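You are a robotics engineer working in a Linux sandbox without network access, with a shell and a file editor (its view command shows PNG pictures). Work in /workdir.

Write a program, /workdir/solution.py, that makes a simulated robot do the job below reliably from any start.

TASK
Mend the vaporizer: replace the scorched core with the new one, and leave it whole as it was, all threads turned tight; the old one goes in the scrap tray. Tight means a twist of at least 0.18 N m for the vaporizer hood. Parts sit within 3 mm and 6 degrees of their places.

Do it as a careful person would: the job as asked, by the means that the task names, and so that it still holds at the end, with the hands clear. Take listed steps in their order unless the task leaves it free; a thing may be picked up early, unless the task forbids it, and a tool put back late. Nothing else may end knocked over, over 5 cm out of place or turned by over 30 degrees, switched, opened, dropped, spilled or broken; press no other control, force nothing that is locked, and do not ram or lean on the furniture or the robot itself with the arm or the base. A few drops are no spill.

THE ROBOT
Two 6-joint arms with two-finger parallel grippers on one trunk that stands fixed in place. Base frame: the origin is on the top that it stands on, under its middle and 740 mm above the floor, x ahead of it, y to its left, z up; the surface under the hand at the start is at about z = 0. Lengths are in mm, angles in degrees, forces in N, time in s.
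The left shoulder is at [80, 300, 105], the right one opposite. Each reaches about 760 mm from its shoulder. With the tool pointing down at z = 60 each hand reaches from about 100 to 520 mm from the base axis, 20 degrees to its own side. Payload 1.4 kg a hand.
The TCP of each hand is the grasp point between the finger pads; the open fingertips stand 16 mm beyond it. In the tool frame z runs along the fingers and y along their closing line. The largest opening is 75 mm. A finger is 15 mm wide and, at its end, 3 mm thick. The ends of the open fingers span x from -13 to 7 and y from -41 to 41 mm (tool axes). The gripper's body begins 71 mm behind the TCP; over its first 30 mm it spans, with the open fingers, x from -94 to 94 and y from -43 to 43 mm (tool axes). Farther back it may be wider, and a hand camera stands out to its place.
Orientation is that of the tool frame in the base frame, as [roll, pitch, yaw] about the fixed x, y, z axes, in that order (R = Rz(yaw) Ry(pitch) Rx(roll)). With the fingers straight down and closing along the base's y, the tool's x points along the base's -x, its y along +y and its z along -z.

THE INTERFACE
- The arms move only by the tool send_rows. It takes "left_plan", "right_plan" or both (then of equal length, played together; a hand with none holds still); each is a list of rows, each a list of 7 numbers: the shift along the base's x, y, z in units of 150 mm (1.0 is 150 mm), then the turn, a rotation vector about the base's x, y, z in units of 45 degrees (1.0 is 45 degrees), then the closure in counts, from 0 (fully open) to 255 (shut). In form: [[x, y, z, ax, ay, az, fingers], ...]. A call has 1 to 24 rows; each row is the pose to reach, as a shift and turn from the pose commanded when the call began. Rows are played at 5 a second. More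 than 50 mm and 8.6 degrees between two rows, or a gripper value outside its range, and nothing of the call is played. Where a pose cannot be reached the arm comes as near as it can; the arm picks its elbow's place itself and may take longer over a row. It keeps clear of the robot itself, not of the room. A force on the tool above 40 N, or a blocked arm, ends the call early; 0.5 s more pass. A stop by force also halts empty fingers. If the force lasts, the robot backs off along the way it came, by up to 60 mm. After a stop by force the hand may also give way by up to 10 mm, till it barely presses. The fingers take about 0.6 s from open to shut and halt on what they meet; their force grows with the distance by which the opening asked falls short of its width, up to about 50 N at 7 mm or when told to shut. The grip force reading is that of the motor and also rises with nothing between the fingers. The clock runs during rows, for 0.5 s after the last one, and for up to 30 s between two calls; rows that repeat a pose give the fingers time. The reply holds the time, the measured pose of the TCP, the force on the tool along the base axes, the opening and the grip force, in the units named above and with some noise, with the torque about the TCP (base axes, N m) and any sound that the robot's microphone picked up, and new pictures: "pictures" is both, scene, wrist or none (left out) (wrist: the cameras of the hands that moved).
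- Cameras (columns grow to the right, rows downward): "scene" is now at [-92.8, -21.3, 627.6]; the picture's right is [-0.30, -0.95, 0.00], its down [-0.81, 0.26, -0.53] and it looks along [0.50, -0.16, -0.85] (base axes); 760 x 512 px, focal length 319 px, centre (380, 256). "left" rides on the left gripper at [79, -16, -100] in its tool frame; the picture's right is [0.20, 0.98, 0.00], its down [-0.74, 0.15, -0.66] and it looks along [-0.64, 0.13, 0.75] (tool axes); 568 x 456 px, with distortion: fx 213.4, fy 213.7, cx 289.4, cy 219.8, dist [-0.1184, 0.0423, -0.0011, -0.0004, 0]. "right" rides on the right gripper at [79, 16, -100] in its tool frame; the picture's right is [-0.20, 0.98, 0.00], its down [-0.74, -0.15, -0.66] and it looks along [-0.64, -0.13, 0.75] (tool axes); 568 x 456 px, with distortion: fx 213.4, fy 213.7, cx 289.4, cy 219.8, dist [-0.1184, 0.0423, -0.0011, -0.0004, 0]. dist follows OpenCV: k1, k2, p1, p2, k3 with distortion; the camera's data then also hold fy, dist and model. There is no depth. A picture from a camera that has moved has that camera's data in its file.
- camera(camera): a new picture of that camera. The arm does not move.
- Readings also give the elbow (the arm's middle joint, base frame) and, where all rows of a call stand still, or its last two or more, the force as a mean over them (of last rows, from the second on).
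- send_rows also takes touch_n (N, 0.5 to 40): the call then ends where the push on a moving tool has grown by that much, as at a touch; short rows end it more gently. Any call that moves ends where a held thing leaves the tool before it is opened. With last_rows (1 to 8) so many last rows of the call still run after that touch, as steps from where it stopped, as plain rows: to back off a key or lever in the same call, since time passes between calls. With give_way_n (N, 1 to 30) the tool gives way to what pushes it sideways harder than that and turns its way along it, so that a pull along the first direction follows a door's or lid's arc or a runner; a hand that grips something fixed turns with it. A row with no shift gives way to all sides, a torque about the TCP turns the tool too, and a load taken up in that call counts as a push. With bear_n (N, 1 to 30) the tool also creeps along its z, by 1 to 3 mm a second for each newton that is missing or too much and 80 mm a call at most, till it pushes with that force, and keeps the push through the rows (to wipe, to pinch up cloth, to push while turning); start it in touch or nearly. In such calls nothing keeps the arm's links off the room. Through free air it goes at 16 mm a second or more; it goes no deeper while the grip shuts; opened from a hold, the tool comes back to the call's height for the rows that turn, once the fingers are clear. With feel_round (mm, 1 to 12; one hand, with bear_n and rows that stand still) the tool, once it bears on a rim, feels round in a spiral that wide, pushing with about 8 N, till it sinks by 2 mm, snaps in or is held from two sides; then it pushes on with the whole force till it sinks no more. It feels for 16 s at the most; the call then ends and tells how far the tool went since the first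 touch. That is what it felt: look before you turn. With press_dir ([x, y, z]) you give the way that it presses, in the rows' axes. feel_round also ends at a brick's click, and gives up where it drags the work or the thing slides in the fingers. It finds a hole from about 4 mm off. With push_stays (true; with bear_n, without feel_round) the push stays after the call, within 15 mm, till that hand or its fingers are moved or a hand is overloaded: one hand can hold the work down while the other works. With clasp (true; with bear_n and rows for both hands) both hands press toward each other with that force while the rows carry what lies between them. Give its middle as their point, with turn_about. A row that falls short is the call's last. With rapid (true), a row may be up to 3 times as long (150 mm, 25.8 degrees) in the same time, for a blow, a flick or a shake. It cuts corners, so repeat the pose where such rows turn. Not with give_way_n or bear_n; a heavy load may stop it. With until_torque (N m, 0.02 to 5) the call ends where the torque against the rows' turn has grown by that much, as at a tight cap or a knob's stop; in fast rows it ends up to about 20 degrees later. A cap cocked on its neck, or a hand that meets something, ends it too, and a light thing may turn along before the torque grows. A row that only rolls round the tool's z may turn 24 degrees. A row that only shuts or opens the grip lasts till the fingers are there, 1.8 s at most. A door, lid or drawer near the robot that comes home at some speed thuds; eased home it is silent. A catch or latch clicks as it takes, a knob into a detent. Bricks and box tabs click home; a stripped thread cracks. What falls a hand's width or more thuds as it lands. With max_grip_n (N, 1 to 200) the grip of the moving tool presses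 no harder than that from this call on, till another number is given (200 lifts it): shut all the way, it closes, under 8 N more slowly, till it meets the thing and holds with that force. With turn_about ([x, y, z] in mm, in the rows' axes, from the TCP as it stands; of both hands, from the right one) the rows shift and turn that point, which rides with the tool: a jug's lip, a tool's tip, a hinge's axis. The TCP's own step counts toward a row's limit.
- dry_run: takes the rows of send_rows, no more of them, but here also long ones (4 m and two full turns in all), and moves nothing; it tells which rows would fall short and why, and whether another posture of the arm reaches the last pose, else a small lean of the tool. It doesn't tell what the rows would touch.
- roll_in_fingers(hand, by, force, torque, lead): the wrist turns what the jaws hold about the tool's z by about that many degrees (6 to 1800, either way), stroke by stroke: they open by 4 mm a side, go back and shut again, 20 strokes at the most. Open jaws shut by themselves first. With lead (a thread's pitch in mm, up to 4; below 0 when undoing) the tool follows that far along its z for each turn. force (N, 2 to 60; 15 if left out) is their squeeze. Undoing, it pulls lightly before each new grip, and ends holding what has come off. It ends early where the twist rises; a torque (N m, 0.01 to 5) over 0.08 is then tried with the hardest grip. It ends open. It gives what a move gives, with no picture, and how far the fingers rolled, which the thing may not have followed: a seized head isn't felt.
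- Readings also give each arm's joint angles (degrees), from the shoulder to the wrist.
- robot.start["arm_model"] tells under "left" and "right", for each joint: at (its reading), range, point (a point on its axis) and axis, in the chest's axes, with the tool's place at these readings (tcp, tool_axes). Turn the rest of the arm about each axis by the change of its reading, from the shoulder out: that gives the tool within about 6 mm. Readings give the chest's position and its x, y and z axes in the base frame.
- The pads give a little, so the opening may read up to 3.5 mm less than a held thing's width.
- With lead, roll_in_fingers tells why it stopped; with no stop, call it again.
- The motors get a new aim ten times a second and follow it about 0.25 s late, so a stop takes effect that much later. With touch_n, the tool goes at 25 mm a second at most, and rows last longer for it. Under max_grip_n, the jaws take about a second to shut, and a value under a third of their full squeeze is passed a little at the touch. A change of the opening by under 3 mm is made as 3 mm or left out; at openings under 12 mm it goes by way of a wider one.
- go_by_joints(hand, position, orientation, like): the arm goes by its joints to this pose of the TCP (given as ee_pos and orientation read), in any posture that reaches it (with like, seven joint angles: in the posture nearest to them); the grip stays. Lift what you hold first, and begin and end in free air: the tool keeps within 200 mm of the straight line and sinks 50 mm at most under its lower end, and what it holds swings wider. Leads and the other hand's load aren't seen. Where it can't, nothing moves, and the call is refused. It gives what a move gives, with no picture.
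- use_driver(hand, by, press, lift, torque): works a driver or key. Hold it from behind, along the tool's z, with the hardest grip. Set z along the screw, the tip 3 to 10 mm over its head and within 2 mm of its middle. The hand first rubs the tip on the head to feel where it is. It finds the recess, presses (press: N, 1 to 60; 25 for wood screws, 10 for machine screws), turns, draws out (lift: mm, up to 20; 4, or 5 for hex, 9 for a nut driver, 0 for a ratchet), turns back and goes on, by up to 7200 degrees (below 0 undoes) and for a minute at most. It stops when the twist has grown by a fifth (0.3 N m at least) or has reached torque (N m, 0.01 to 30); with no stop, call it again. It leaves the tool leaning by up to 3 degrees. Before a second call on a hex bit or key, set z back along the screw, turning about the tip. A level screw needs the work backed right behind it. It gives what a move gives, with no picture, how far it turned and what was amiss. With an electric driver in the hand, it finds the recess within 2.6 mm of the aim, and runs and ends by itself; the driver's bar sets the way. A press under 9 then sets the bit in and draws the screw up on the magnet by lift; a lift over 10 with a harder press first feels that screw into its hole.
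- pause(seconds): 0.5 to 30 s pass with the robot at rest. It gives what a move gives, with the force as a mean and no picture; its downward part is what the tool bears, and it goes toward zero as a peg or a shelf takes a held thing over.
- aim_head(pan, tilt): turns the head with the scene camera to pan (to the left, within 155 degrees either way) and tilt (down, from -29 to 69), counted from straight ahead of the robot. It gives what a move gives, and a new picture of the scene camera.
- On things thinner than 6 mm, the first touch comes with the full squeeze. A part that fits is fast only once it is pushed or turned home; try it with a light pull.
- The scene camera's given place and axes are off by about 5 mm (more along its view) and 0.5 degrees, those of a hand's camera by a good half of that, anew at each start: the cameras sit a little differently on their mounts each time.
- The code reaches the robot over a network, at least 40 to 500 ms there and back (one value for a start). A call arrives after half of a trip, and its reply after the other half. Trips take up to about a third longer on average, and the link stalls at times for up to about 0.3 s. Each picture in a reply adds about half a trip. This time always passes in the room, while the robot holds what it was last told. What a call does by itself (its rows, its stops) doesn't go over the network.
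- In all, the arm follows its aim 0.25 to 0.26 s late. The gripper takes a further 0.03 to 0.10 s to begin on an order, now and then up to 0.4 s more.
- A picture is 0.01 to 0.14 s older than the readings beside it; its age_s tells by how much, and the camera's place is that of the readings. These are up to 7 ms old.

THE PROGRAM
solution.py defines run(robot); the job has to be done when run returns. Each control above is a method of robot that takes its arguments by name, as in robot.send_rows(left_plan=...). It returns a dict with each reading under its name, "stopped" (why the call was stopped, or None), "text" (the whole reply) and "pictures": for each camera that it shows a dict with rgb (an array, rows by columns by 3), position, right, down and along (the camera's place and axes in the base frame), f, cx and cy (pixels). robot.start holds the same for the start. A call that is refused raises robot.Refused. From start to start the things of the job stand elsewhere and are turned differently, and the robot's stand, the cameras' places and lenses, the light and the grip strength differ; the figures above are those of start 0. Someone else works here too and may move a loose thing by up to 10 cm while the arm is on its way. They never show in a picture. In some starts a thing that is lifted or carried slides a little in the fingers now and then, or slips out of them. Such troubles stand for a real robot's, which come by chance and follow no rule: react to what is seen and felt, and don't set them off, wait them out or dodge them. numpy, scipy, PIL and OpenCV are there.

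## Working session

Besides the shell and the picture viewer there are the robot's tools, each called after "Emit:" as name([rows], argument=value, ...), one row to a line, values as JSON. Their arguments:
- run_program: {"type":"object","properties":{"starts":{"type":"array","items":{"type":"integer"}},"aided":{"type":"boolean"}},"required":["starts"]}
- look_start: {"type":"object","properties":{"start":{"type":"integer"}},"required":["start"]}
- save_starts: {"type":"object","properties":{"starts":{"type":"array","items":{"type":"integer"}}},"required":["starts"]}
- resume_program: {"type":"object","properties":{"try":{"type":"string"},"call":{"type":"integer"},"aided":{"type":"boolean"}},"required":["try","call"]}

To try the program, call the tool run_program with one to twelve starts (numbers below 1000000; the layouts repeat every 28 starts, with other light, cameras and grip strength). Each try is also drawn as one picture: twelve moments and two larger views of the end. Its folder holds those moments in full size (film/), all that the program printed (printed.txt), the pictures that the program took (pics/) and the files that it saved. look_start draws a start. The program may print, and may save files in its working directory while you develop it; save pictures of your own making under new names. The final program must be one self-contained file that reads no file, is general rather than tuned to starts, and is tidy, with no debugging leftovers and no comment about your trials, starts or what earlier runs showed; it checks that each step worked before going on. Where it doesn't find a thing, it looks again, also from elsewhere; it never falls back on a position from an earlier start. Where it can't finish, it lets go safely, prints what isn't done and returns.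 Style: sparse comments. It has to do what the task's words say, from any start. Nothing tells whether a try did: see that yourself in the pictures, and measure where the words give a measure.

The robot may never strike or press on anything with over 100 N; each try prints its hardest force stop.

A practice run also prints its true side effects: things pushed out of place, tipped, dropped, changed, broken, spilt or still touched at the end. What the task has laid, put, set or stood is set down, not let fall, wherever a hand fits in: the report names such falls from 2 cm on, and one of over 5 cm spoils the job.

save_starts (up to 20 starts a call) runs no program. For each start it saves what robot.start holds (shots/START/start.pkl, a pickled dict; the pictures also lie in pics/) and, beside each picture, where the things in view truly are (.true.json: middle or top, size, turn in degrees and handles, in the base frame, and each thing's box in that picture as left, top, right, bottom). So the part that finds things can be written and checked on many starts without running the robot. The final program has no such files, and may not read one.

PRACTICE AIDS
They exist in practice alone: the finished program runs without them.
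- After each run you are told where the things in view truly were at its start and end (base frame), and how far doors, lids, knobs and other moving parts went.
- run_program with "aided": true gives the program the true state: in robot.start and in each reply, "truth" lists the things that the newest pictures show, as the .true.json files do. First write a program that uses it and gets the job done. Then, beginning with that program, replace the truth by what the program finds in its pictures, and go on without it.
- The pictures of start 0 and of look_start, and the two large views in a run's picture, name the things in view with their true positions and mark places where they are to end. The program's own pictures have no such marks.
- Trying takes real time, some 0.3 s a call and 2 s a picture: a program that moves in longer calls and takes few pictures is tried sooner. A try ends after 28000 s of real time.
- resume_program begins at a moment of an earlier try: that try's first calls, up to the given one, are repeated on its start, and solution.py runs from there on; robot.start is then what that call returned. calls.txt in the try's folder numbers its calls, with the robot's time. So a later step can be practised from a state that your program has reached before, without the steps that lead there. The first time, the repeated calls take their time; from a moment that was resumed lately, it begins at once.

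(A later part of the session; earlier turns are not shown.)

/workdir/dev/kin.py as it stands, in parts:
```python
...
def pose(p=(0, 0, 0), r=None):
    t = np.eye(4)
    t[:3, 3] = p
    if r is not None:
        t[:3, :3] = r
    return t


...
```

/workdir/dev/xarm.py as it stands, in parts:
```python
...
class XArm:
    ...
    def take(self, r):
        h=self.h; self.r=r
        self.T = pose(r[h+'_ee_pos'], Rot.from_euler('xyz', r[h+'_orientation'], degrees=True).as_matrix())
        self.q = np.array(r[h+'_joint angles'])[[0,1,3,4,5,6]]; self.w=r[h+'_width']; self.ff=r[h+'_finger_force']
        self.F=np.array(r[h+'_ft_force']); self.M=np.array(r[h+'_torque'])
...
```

Emit:
run_program(starts=[0,8,20], aided=true)

```text
start 0: the program ran to its end; ended at 139 s after 68 calls; force stops 0; side effects: none; picture: runs/004_start0/film.png
truly, at the start (base frame, mm): desk vaporizer middle [279.0, -105.0, 38.0], turned -161.0 degrees; new core middle [371.0, -286.0, 20.0], turned 101.0 degrees; mouthpiece middle [279.0, -105.0, 173.0], turned -161.0 degrees; vaporizer hood middle [279.0, -105.0, 110.0], turned -161.0 degrees; scrap tray inside top [445.0, -443.0, 4.0], turned -128.0 degrees; scrap tray middle [445.0, -443.0, 11.0], turned -128.0 degrees; tissue box middle [620.0, -380.0, 63.0], turned -71.0 degrees; leaflet middle [541.0, 87.0, 133.0], turned -86.0 degrees; vape box middle [620.0, -590.0, 11.0], turned -56.0 degrees
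truly, at the end (base frame, mm): desk vaporizer middle [279.0, -105.0, 38.0], turned -161.0 degrees; new core middle [371.0, -286.0, 20.0], turned 101.0 degrees; mouthpiece middle [279.0, -105.0, 173.0], turned -161.0 degrees; vaporizer hood middle [279.0, -105.0, 110.0], turned -161.0 degrees; scrap tray inside top [445.0, -443.0, 4.0], turned -128.0 degrees; leaflet middle [541.0, 87.0, 133.0], turned -86.0 degrees
 0.8] M [0.   0.03 0.05] w 75.0 0.0 ["right joints allow a turn about the tool's z of: [90.0, -160.0]"]
56  [330.8 299.5 149.5] dq [-0.    0.66 -0.58  0.52 -0.1   0.1 ] F [ 1.5 -0.5  1.6] M [0. 0. 0.] w 75.0 0.1 ["left joints allow a turn about the tool's z of: [120.0, -120.0]"]
57  [329.  300.9 295.2] dq [-0.4   0.55  0.1   0.75 -0.3  -0.2 ] F [-0.4 -0.2  0.1] M [-0.01  0.04 -0.04] w 75.0 0.1 ["left joints allow a turn about the tool's z of: [120.0, -120.0]"]
58  [231.8  71.8 319.8] dq [-0.32 -0.52  0.67 -0.68  0.38  0.47] F [-0.9  0.6 -1.8] M [-0.01 -0.04  0.02] w 75.0 0.0 ["left joints allow a turn about the tool's z of: [90.0, -160.0]"]
59  [ 297.9 -132.2  330.9] dq [ 0.07 -0.3  -0.32  1.   -0.13  0.43] F [0.5 0.1 0.7] M [0.   0.04 0.03] w 75.0 0.1 ["right joints allow a turn about the tool's z of: [90.0, -160.0]"]
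60  [231.8  71.8 319.8] dq [-0.32 -0.52  0.67 -0.68  0.38  0.47] F [-0.4  0.3 -1.6] M [ 0.02 -0.01  0.05] w 75.0 0.0 ["left joints allow a turn about the tool's z of: [90.0, -160.0]"]
61  [ 298.  -132.1  330.8] dq [ 0.07 -0.3  -0.32  1.   -0.23  0.33] F [-0.1 -0.3 -1. ] M [-0.05  0.    0.03] w 51.0 0.0 ["right joints allow a turn about the tool's z of: [90.0, -160.0]"]
62  [231.8  71.8 319.8] dq [-0.32 -0.52  0.67 -0.68  0.38  0.47] F [-1.4  0.8 -3. ] M [-0.02 -0.01  0.05] w 75.0 0.0 ["left joints allow a turn about the tool's z of: [90.0, -160.0]"]
63  [ 298.  -132.1  330.8] dq [ 0.07 -0.3  -0.32  1.   -0.23  0.33] F [ 0.4 -0.3  0.3] M [-0.03 -0.01  0.  ] w 28.0 0.0 ["right joints allow a turn about the tool's z of: [90.0, -160.0]"]
64  [231.8  71.8 319.8] dq [-0.32 -0.52  0.67 -0.68  0.38  0.47] F [-0.8  0.1 -2.5] M [ 0.   -0.03  0.05] w 75.0 0.1 ["left joints allow a turn about the tool's z of: [90.0, -160.0]"]
65  [ 298.  -132.1  330.8] dq [ 0.07 -0.3  -0.32  1.   -0.23  0.33] F [ 0.3 -0.7  0.4] M [-0.02 -0.01  0.  ] w 0.0 38.6 ["right joints allow a turn about the tool's z of: [90.0, -160.0]"]
66  [231.8  71.8 319.8] dq [-0.32 -0.52  0.67 -0.68  0.38  0.47] F [-0.4  0.3 -1.8] M [-0.02 -0.03  0.06] w 75.0 0.1 ["left joints allow a turn about the tool's z of: [90.0, -160.0]"]
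67  [ 259.5 -130.4  288.8] dq [ 0.19 -0.6   0.69 -0.6   0.52  0.64] F [0.4 0.6 0. ] M [-0.03 -0.02 -0.03] w 75.0 0.0 ["right joints allow a turn about the tool's z of: [180.0, -70.0]"]
68  [231.8  71.8 319.8] dq [-0.32 -0.52  0.67 -0.68  0.38  0.47] F [ 0.1  0.5 -1.8] M [-0.01  0.    0.04] w 75.0 0.1 ["left joints allow a turn about the tool's z of: [90.0, -160.0]"]

start 8: the program ran to its end; ended at 125 s after 68 calls; force stops 0; side effects: none; picture: runs/004_start8/film.png
truly, at the start (base frame, mm): desk vaporizer middle [281.0, -132.0, 38.0], turned -93.0 degrees; new core middle [404.0, -218.0, 20.0], turned -66.0 degrees; mouthpiece middle [281.0, -132.0, 173.0], turned -93.0 degrees; vaporizer hood middle [281.0, -132.0, 110.0], turned -93.0 degrees; scrap tray inside top [457.0, -376.0, 4.0], turned -104.0 degrees; scrap tray middle [457.0, -376.0, 11.0], turned -104.0 degrees; tissue box middle [670.0, -330.0, 63.0], turned -71.0 degrees; leaflet middle [610.0, 51.0, 133.0], turned -97.0 degrees; vape box middle [670.0, -540.0, 11.0], turned -56.0 degrees
truly, at the end (base frame, mm): desk vaporizer middle [281.0, -132.0, 38.0], turned -93.0 degrees; new core middle [404.0, -218.0, 20.0], turned -66.0 degrees; mouthpiece middle [281.0, -132.0, 173.0], turned -93.0 degrees; vaporizer hood middle [281.0, -132.0, 110.0], turned -93.0 degrees; scrap tray inside top [457.0, -376.0, 4.0], turned -104.0 degrees; scrap tray middle [457.0, -376.0, 11.0], turned -104.0 degrees; leaflet middle [610.0, 51.0, 133.0], turned -97.0 degrees
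-0.08  0.    0.04] w 75.0 0.1 ["right joints allow a turn about the tool's z of: [90.0, -160.0]"]
56  [332.  299.5 149.7] dq [-0.1   0.66 -0.58  0.22 -0.2   0.1 ] F [0.8 0.  1.7] M [-0.01 -0.04  0.02] w 75.0 0.0 ["left joints allow a turn about the tool's z of: [120.0, -120.0]"]
57  [326.9 299.8 295.1] dq [ 0.3  -0.15  0.6   0.65  0.4   0.1 ] F [ 0.2 -0.7 -1.5] M [ 0.    0.   -0.02] w 75.0 0.0 ["left joints allow a turn about the tool's z of: [120.0, -120.0]"]
58  [230.9  72.5 319.5] dq [-0.52 -0.32  0.27  0.02  0.08  0.07] F [0.2 0.3 1.1] M [0.03 0.03 0.  ] w 75.0 0.1 ["left joints allow a turn about the tool's z of: [90.0, -160.0]"]
59  [ 298.1 -132.   332.2] dq [ 0.07  0.   -0.92  1.4  -0.13  0.33] F [ 0.2 -0.2  1.4] M [-0.08  0.    0.02] w 75.0 0.0 ["right joints allow a turn about the tool's z of: [90.0, -160.0]"]
60  [230.9  72.5 319.5] dq [-0.52 -0.32  0.27  0.02  0.08 -0.03] F [-0.5  0.6 -1. ] M [ 0.01 -0.02  0.06] w 75.0 0.1 ["left joints allow a turn about the tool's z of: [90.0, -160.0]"]
61  [ 298.5 -131.7  331.5] dq [-0.03  0.1  -0.92  1.4  -0.13  0.33] F [ 0.5 -0.7  0.2] M [ 0.02 -0.01 -0.01] w 51.0 0.0 ["right joints allow a turn about the tool's z of: [90.0, -160.0]"]
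62  [230.9  72.5 319.5] dq [-0.52 -0.32  0.27  0.02  0.08 -0.03] F [-0.2  1.  -0.7] M [-0.04  0.01 -0.03] w 75.0 0.0 ["left joints allow a turn about the tool's z of: [90.0, -160.0]"]
63  [ 299.3 -130.4  332. ] dq [ 0.17  0.1  -0.62  0.7   0.07  0.33] F [ 0.7 -0.2  0.7] M [ 0.02 -0.02  0.01] w 27.9 0.0 ["right joints allow a turn about the tool's z of: [90.0, -160.0]"]
64  [230.9  72.5 319.5] dq [-0.52 -0.32  0.27  0.02  0.08 -0.03] F [ 0.5  1.6 -0.7] M [ 0.02 -0.01 -0.04] w 75.0 0.1 ["left joints allow a turn about the tool's z of: [90.0, -160.0]"]
65  [ 299.4 -130.6  332. ] dq [ 0.07  0.1  -0.62  0.7   0.07  0.33] F [-0.3 -0.6 -0.4] M [0.01 0.01 0.01] w 0.0 38.2 ["right joints allow a turn about the tool's z of: [90.0, -160.0]"]
66  [230.9  72.5 319.5] dq [-0.52 -0.32  0.27  0.02  0.08 -0.03] F [ 0.4  0.2 -0.4] M [-0.01 -0.01 -0.01] w 75.0 0.2 ["left joints allow a turn about the tool's z of: [90.0, -160.0]"]
67  [ 259.5 -131.   288.3] dq [-0.11 -0.4   0.69 -0.4   0.22  0.24] F [-1.   1.4 -1.8] M [ 0.   -0.02 -0.01] w 75.0 0.0 ["right joints allow a turn about the tool's z of: [180.0, -70.0]"]
68  [230.9  72.5 319.5] dq [-0.52 -0.32  0.27  0.02  0.08 -0.03] F [-0.3  1.1 -1.1] M [ 0.01 -0.01  0.04] w 75.0 0.0 ["left joints allow a turn about the tool's z of: [90.0, -160.0]"]

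start 20: the program ran to its end; ended at 136 s after 68 calls; force stops 0; side effects: none; picture: runs/004_start20/film.png
truly, at the start (base frame, mm): desk vaporizer middle [337.0, -125.0, 38.0], turned -143.0 degrees; new core middle [433.0, -318.0, 20.0], turned 87.0 degrees; mouthpiece middle [337.0, -125.0, 173.0], turned -143.0 degrees; vaporizer hood middle [337.0, -125.0, 110.0], turned -143.0 degrees; leaflet middle [591.0, 107.0, 133.0], turned -91.0 degrees; scrap tray middle [184.0, -427.0, 11.0], turned -153.0 degrees; tissue box middle [670.0, -430.0, 63.0], turned -71.0 degrees
truly, at the end (base frame, mm): desk vaporizer middle [337.0, -125.0, 38.0], turned -143.0 degrees; new core middle [433.0, -318.0, 20.0], turned 87.0 degrees; mouthpiece middle [337.0, -125.0, 173.0], turned -143.0 degrees; vaporizer hood middle [337.0, -125.0, 110.0], turned -143.0 degrees; scrap tray inside top [184.0, -427.0, 4.0], turned -153.0 degrees; scrap tray middle [184.0, -427.0, 11.0], turned -153.0 degrees; leaflet middle [591.0, 107.0, 133.0], turned -91.0 degrees
05  0.03  0.04] w 74.9 0.0 ["right joints allow a turn about the tool's z of: [90.0, -160.0]"]
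56  [330.5 298.9 149.8] dq [ 0.1   0.26 -0.28  0.12 -0.1   0.3 ] F [ 1.5 -0.4 -0.2] M [0.01 0.01 0.04] w 74.9 0.1 ["left joints allow a turn about the tool's z of: [120.0, -120.0]"]
57  [327.6 300.7 294.7] dq [-0.2  -0.05  0.7   0.55 -0.    0.1 ] F [ 0.7 -0.2  0.7] M [0.03 0.09 0.01] w 74.9 0.1 ["left joints allow a turn about the tool's z of: [120.0, -120.0]"]
58  [230.9  69.3 318.3] dq [ 0.18 -0.02  0.47 -0.48  0.48  0.87] F [-0.6  1.6 -1.4] M [ 0.   -0.01  0.03] w 74.9 0.0 ["left joints allow a turn about the tool's z of: [90.0, -150.0]"]
59  [ 297.6 -130.7  330. ] dq [ 0.47 -0.1  -0.32  1.    0.27  0.63] F [ 0.3 -1.3  0.3] M [-0.04  0.01  0.04] w 74.9 0.0 ["right joints allow a turn about the tool's z of: [90.0, -160.0]"]
60  [230.9  69.3 318.3] dq [ 0.18 -0.02  0.47 -0.48  0.48  0.87] F [-0.2  0.9 -1.9] M [-0.01  0.    0.  ] w 74.9 0.1 ["left joints allow a turn about the tool's z of: [90.0, -150.0]"]
61  [ 297.7 -130.9  330. ] dq [ 0.37 -0.1  -0.32  1.    0.27  0.63] F [ 1.  -0.1 -0.8] M [-0.02 -0.02  0.01] w 51.1 0.0 ["right joints allow a turn about the tool's z of: [90.0, -160.0]"]
62  [230.9  69.3 318.3] dq [ 0.18 -0.02  0.47 -0.48  0.48  0.87] F [-1.2  0.6 -2.6] M [ 0.01 -0.01  0.03] w 74.9 0.0 ["left joints allow a turn about the tool's z of: [90.0, -150.0]"]
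63  [ 297.8 -131.   330. ] dq [ 0.37 -0.1  -0.32  1.    0.27  0.63] F [ 0.4  0.  -0.7] M [ 0.   -0.01  0.  ] w 28.0 0.0 ["right joints allow a turn about the tool's z of: [90.0, -160.0]"]
64  [230.9  69.3 318.3] dq [ 0.18 -0.02  0.47 -0.48  0.48  0.87] F [-1.2  0.  -1.9] M [0.   0.01 0.03] w 74.9 0.1 ["left joints allow a turn about the tool's z of: [90.0, -150.0]"]
65  [ 297.8 -131.   330. ] dq [ 0.37 -0.1  -0.32  1.    0.27  0.63] F [-0.3 -0.4 -0.4] M [-0.05  0.    0.01] w 0.0 40.6 ["right joints allow a turn about the tool's z of: [90.0, -160.0]"]
66  [230.9  69.3 318.3] dq [ 0.18 -0.02  0.47 -0.48  0.48  0.87] F [-0.2  1.5 -1.7] M [-0.02  0.    0.03] w 74.9 0.1 ["left joints allow a turn about the tool's z of: [90.0, -150.0]"]
67  [ 259.6 -130.6  288.3] dq [-0.01 -0.5   0.89 -0.7   0.32  0.64] F [-1.4  1.3 -1.7] M [ 0.01  0.01 -0.02] w 74.9 0.1 ["right joints allow a turn about the tool's z of: [180.0, -70.0]"]
68  [230.9  69.3 318.3] dq [ 0.18 -0.02  0.47 -0.48  0.48  0.87] F [-0.5  0.  -2.8] M [ 0.   -0.03  0.02] w 74.9 0.2 ["left joints allow a turn about the tool's z of: [90.0, -150.0]"]
```

```bash
cd /workdir; ls runs; cut -c1-190 runs/*4_start0/printed.txt | sed -n '1,12p;44,70p'; ls runs/*4_start0/pics | tail -32 | grep png | tr '\n' ' '
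```

```text
003_start0
004_start0
004_start20
004_start8
1  [ 371.1 -296.6  148.6] dq [ 0.5   0.37 -0.05 -0.12 -0.1   0.5 ] F [ 2.8 -0.3  2. ] M [ 0.05 -0.02  0.01] w 75.0 0.0 ["right joints allow a turn about the tool's z of: [120.0, -120.0]"]
2  [ 369.8 -298.3  254.9] dq [ 0.3   0.37  0.63  0.01 -0.    0.4 ] F [ 0.5  0.  -0.8] M [-0.04  0.01  0.02] w 75.0 0.0 ["right joints allow a turn about the tool's z of: [120.0, -120.0]"]
3 cal [239.4 -95.8 229.8] dq [-0.19 -0.19  0.51 -0.45  0.18  0.3 ] F [-1.  -1.3 -1.6] M [ 0.   -0.02 -0.02] w 75.0 0.0 ["right joints allow a turn about the tool's z of: [170.0, -70.0]"]
4 cal [ 241.2 -110.7  234.9] dq [-0.15 -0.21  0.72 -0.47 -0.32 -0.26] F [-1.1 -1.  -1.5] M [ 0.   -0.01  0.04] w 75.0 0.1 ["right joints allow a turn about the tool's z of: [120.0, -120.0]"]
5 cal [ 282.1 -114.8  234.4] dq [ 0.33 -0.4   0.63 -0.13  0.25  0.46] F [-1.5 -0.7 -1.9] M [ 0.    0.01 -0.03] w 75.0 0.1 ["right joints allow a turn about the tool's z of: [160.0, -80.0]"]
6 cal [ 293.4 -163.9  234.2] dq [ 0.06  0.13  0.46 -0.29 -0.63 -0.4 ] F [-1.6 -0.6 -1.6] M [0.06 0.02 0.02] w 75.0 0.1 ["right joints allow a turn about the tool's z of: [100.0, -150.0]"]
7 cal [ 282.  -116.1  234. ] dq [-0.23  0.1  -0.18  0.2  -0.48 -0.25] F [1.4 1.7 1.8] M [-0.02  0.01  0.03] w 75.0 0.1 ["right joints allow a turn about the tool's z of: [80.0, -170.0]"]
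8 cal [ 298.8 -163.2  241.1] dq [ 0.28 -0.17  0.31 -0.26  0.3   0.52] F [ 0.6 -0.4 -0.1] M [-0.04  0.04  0.  ] w 75.0 0.1 ["right joints allow a turn about the tool's z of: [180.0, -70.0]"]
9 cal [ 331.  -146.5  239.2] dq [-0.13 -0.69  0.85 -0.48 -0.38 -0.26] F [-1.1 -0.5 -2.1] M [ 0.02 -0.01  0.02] w 75.0 0.1 ["right joints allow a turn about the tool's z of: [130.0, -110.0]"]
10 cal [253.3 -95.8 240.1] dq [-0.21  0.04 -0.    0.23 -0.61 -0.46] F [0.4 1.7 1.3] M [-0.03  0.02  0.  ] w 75.0 0.0 ["right joints allow a turn about the tool's z of: [80.0, -160.0]"]
11 cal [ 269.4 -129.9  240.4] dq [ 0.05  0.19  0.64 -0.37 -0.48 -0.44] F [-0.5  0.  -1.7] M [0.02 0.   0.03] w 75.0 0.2 ["right joints allow a turn about the tool's z of: [80.0, -170.0]"]
12 cal [261.6 -99.4 231.6] dq [-0.07 -0.14  0.24 -0.08  0.22  0.18] F [-1.3 -1.5 -1.4] M [-0.02  0.01 -0.03] w 75.0 0.0 ["right joints allow a turn about the tool's z of: [160.0, -90.0]"]
44 back [ 256.4 -125.3  234.3] dq [ 0.02  0.07 -0.03  0.17  0.2   0.2 ] F [-1.1  0.8 -0.3] M [-0.01 -0.02 -0.02] w 75.0 0.1 ["right joints allow a turn about the tool's z of: [120.0, -120.0]
45  [ 232.1 -219.4  227.2] dq [ 0.71  0.34 -0.71 -0.29  0.94  0.86] F [ 0.7 -0.1  2. ] M [-0.02 -0.02 -0.06] w 75.0 0.0 ["right joints allow a turn about the tool's z of: [130.0, -70.0]"]
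46 low [ 259.3 -239.6  132.2] dq [-0.62 -0.49 -0.25  0.16 -0.34  0.05] F [-0.9 -0.4  0.5] M [ 0.   -0.01 -0.03] w 75.0 0.1 ["right joints allow a turn about the tool's z of: [190.0, -60.0]"]
47 low [ 326.1 -231.8  109.1] dq [-0.   -0.24  0.46  0.11 -0.    0.38] F [-1.3 -0.4 -0.3] M [ 0.    0.01 -0.02] w 75.0 0.1 ["right joints allow a turn about the tool's z of: [220.0, -20.0]"]
48 low [ 215.  -223.2   99.3] dq [-0.08  0.13  0.08 -0.06 -0.32 -0.22] F [ 0.6 -0.2  0.7] M [-0.02  0.    0.02] w 75.0 0.0 ["right joints allow a turn about the tool's z of: [160.0, -90.0]"]
49 low [ 145.5 -134.4  118.8] dq [-0.2  -0.34  0.54 -0.04 -0.26 -0.2 ] F [-0.2 -1.2 -1. ] M [0.03 0.02 0.02] w 75.0 0.0 ["right joints allow a turn about the tool's z of: [70.0, -180.0]"]
50 low [149.4 -65.6 100.4] dq [-0.19 -0.49  0.38  0.39 -0.26 -0.3 ] F [-0.4 -1.4 -1.1] M [0.02 0.01 0.03] w 75.0 0.1 ["right joints allow a turn about the tool's z of: [30.0, -210.0]"]
51 low [ 154.8 -154.7  130.3] dq [-0.08  0.11 -0.17 -0.    0.32  0.22] F [1.5 0.6 0.9] M [ 0.01 -0.03 -0.02] w 75.0 0.0 ["right joints allow a turn about the tool's z of: [90.0, -160.0]"]
52 low [ 256.7 -239.1  110.4] dq [ 0.38 -0.45  0.26  0.32  0.26  0.45] F [-1.2 -0.6  1.7] M [-0.06 -0.01 -0.02] w 75.0 0.0 ["right joints allow a turn about the tool's z of: [190.0, -60.0]"]
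53  [ 230.4 -220.3  221.1] dq [ 0.41 -0.06  0.89 -0.69  0.64 -0.04] F [-0.5  1.   0. ] M [-0.05 -0.03  0.02] w 75.0 0.1 ["right joints allow a turn about the tool's z of: [140.0, -60.0]"]
54  [ 297.2 -251.7  296.4] dq [-0.54 -0.52  0.69  0.35 -0.64 -0.45] F [-0.9  0.1 -2. ] M [0.   0.01 0.05] w 75.0 0.1 ["right joints allow a turn about the tool's z of: [110.0, -140.0]"]
55  [ 297.9 -132.2  330.9] dq [ 0.07 -0.3  -0.32  1.   -0.13  0.43] F [ 0.6 -0.6  0.8] M [0.   0.03 0.05] w 75.0 0.0 ["right joints allow a turn about the tool's z of: [90.0, -160.0]"]
56  [330.8 299.5 149.5] dq [-0.    0.66 -0.58  0.52 -0.1   0.1 ] F [ 1.5 -0.5  1.6] M [0. 0. 0.] w 75.0 0.1 ["left joints allow a turn about the tool's z of: [120.0, -120.0]"]
57  [329.  300.9 295.2] dq [-0.4   0.55  0.1   0.75 -0.3  -0.2 ] F [-0.4 -0.2  0.1] M [-0.01  0.04 -0.04] w 75.0 0.1 ["left joints allow a turn about the tool's z of: [120.0, -120.0]"]
58  [231.8  71.8 319.8] dq [-0.32 -0.52  0.67 -0.68  0.38  0.47] F [-0.9  0.6 -1.8] M [-0.01 -0.04  0.02] w 75.0 0.0 ["left joints allow a turn about the tool's z of: [90.0, -160.0]"]
59  [ 297.9 -132.2  330.9] dq [ 0.07 -0.3  -0.32  1.   -0.13  0.43] F [0.5 0.1 0.7] M [0.   0.04 0.03] w 75.0 0.1 ["right joints allow a turn about the tool's z of: [90.0, -160.0]"]
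60  [231.8  71.8 319.8] dq [-0.32 -0.52  0.67 -0.68  0.38  0.47] F [-0.4  0.3 -1.6] M [ 0.02 -0.01  0.05] w 75.0 0.0 ["left joints allow a turn about the tool's z of: [90.0, -160.0]"]
61  [ 298.  -132.1  330.8] dq [ 0.07 -0.3  -0.32  1.   -0.23  0.33] F [-0.1 -0.3 -1. ] M [-0.05  0.    0.03] w 51.0 0.0 ["right joints allow a turn about the tool's z of: [90.0, -160.0]"]
62  [231.8  71.8 319.8] dq [-0.32 -0.52  0.67 -0.68  0.38  0.47] F [-1.4  0.8 -3. ] M [-0.02 -0.01  0.05] w 75.0 0.0 ["left joints allow a turn about the tool's z of: [90.0, -160.0]"]
63  [ 298.  -132.1  330.8] dq [ 0.07 -0.3  -0.32  1.   -0.23  0.33] F [ 0.4 -0.3  0.3] M [-0.03 -0.01  0.  ] w 28.0 0.0 ["right joints allow a turn about the tool's z of: [90.0, -160.0]"]
64  [231.8  71.8 319.8] dq [-0.32 -0.52  0.67 -0.68  0.38  0.47] F [-0.8  0.1 -2.5] M [ 0.   -0.03  0.05] w 75.0 0.1 ["left joints allow a turn about the tool's z of: [90.0, -160.0]"]
65  [ 298.  -132.1  330.8] dq [ 0.07 -0.3  -0.32  1.   -0.23  0.33] F [ 0.3 -0.7  0.4] M [-0.02 -0.01  0.  ] w 0.0 38.6 ["right joints allow a turn about the tool's z of: [90.0, -160.0]"]
66  [231.8  71.8 319.8] dq [-0.32 -0.52  0.67 -0.68  0.38  0.47] F [-0.4  0.3 -1.8] M [-0.02 -0.03  0.06] w 75.0 0.1 ["left joints allow a turn about the tool's z of: [90.0, -160.0]"]
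67  [ 259.5 -130.4  288.8] dq [ 0.19 -0.6   0.69 -0.6   0.52  0.64] F [0.4 0.6 0. ] M [-0.03 -0.02 -0.03] w 75.0 0.0 ["right joints allow a turn about the tool's z of: [180.0, -70.0]"]
68  [231.8  71.8 319.8] dq [-0.32 -0.52  0.67 -0.68  0.38  0.47] F [ 0.1  0.5 -1.8] M [-0.01  0.    0.04] w 75.0 0.1 ["left joints allow a turn about the tool's z of: [90.0, -160.0]"]
066_right.png 067_right.png 069_right.png 076_left.png 076_scene.png 077_right.png 078_left.png 079_right.png 080_left.png 081_right.png 083_left.png 084_right.png 085_left.png 086_right.png 086_scene.png 087_left.png 
```

```bash
cd /workdir; cat > dev/util.py <<'EOF'
import sys,pickle,glob,json,cv2,numpy as np
sys.path.insert(0,'/workdir/dev')
from kin import *
np.set_printoptions(precision=2,suppress=True,linewidth=200)
def load(name): return pickle.load(open(glob.glob(f'/workdir/runs/{name}/log.pkl')[0],'rb'))
def montage(ims,cols,path='/workdir/tmp/a.png',labels=None,scale=1):
    h=max(i.shape[0] for i in ims);w=max(i.shape[1] for i in ims);rows=-(-len(ims)//cols)
    o=np.zeros((rows*h,cols*w,3),np.uint8)
    for k,i in enumerate(ims):
        i=np.ascontiguousarray(i).copy()
        if i.ndim==2:i=np.dstack([i]*3)
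        if labels: cv2.putText(i,str(labels[k]),(3,14),0,.5,(255,255,0),1,cv2.LINE_AA)
        o[k//cols*h:k//cols*h+i.shape[0],k%cols*w:k%cols*w+i.shape[1]]=i
    if scale!=1:o=cv2.resize(o,None,fx=scale,fy=scale,interpolation=cv2.INTER_AREA if scale<1 else cv2.INTER_CUBIC)
    cv2.imwrite(path,o[...,::-1])
def thing(r,n):
    for t in r['truth']:
        if t['name']==n: return t
def readT(r,h): return pose(r[h+'_ee_pos'], Rot.from_euler('xyz', r[h+'_orientation'], degrees=True).as_matrix())
EOF
python3 - <<'EOF'
import sys;sys.path.insert(0,'dev')
from util import *
s,L=load('004_start8')
montage([L[i]['r']['pictures'][c]['rgb'][::-1,::-1] for i,c in ((2,'right'),(5,'right'),(45,'right'),(59,'left'),(65,'left'),(67,'left'))],3)
EOF
```

```text
(no output)
```

View /workdir/tmp/a.png

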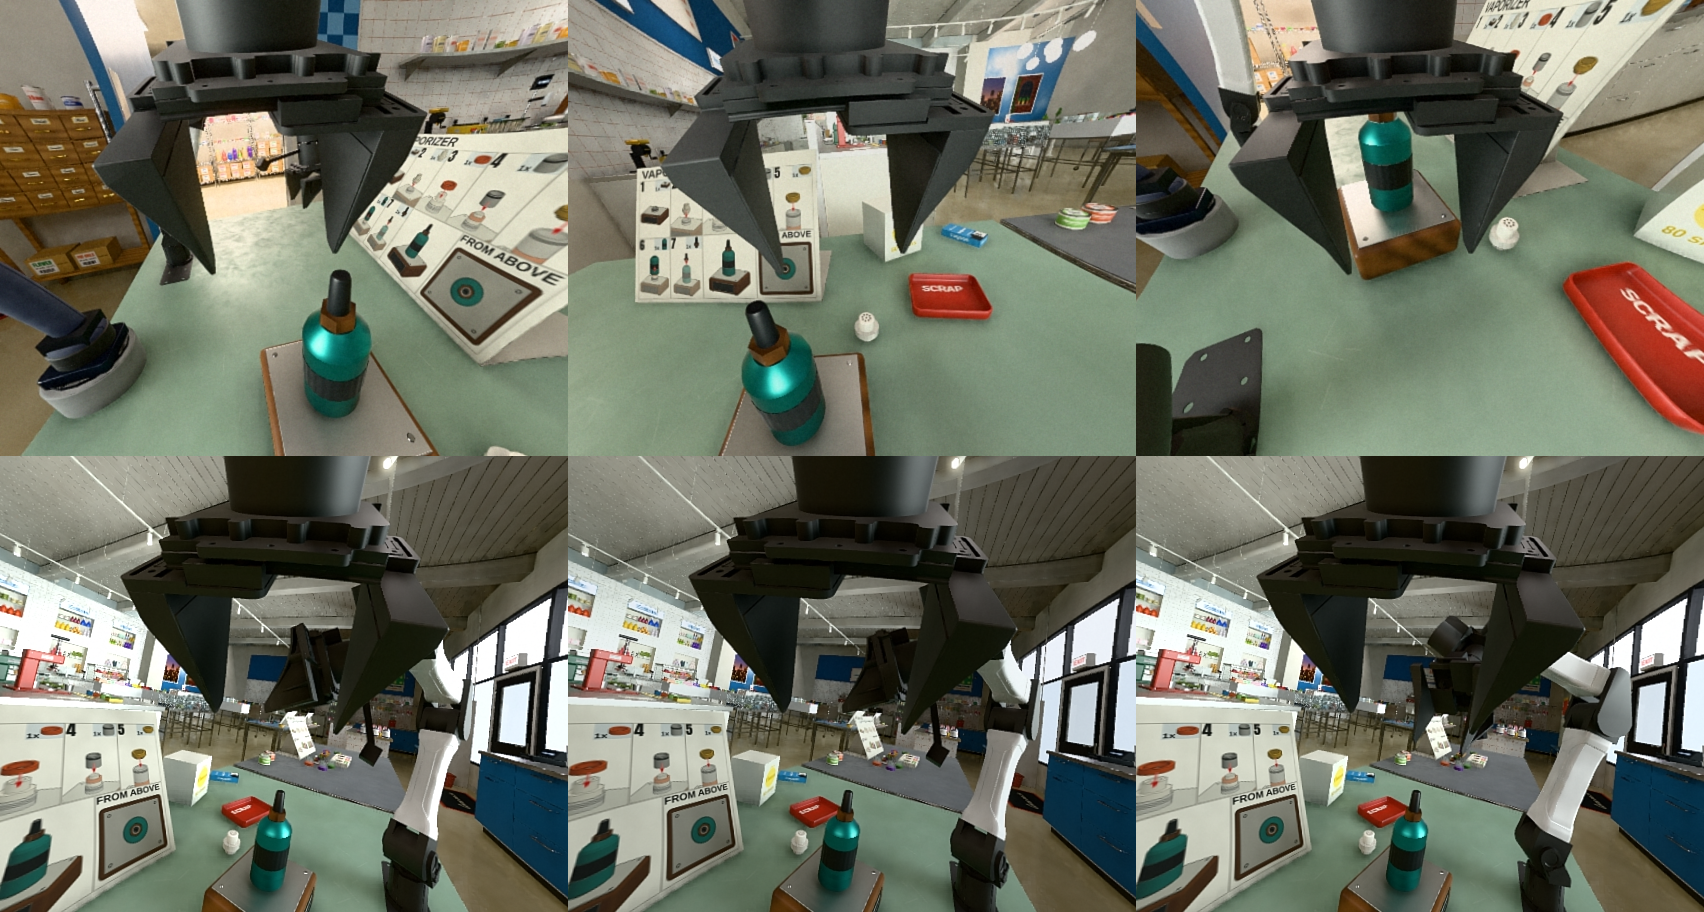

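```bash
cd /workdir; python3 - <<'EOF'
import sys;sys.path.insert(0,'dev')
from util import *
s,L=load('004_start8')
def crop(im,x,y,w,h,k): return cv2.resize(im[::-1,::-1][y:y+h,x:x+w],None,fx=k,fy=k,interpolation=cv2.INTER_CUBIC)
sh=lambda n,c: pickle.load(open(f'shots/{n}/start.pkl','rb'))['pictures'][c]['rgb']
g=(crop(L[59]['r']['pictures']['left']['rgb'],250,150,160,170,3.5)/255.)**.5*255
montage([crop(L[45]['r']['pictures']['right']['rgb'],190,105,200,190,3.2),crop(sh(2,'left'),290,160,278,296,2.1),g.astype(np.uint8)],3)
EOF
```

```text
(no output)
```

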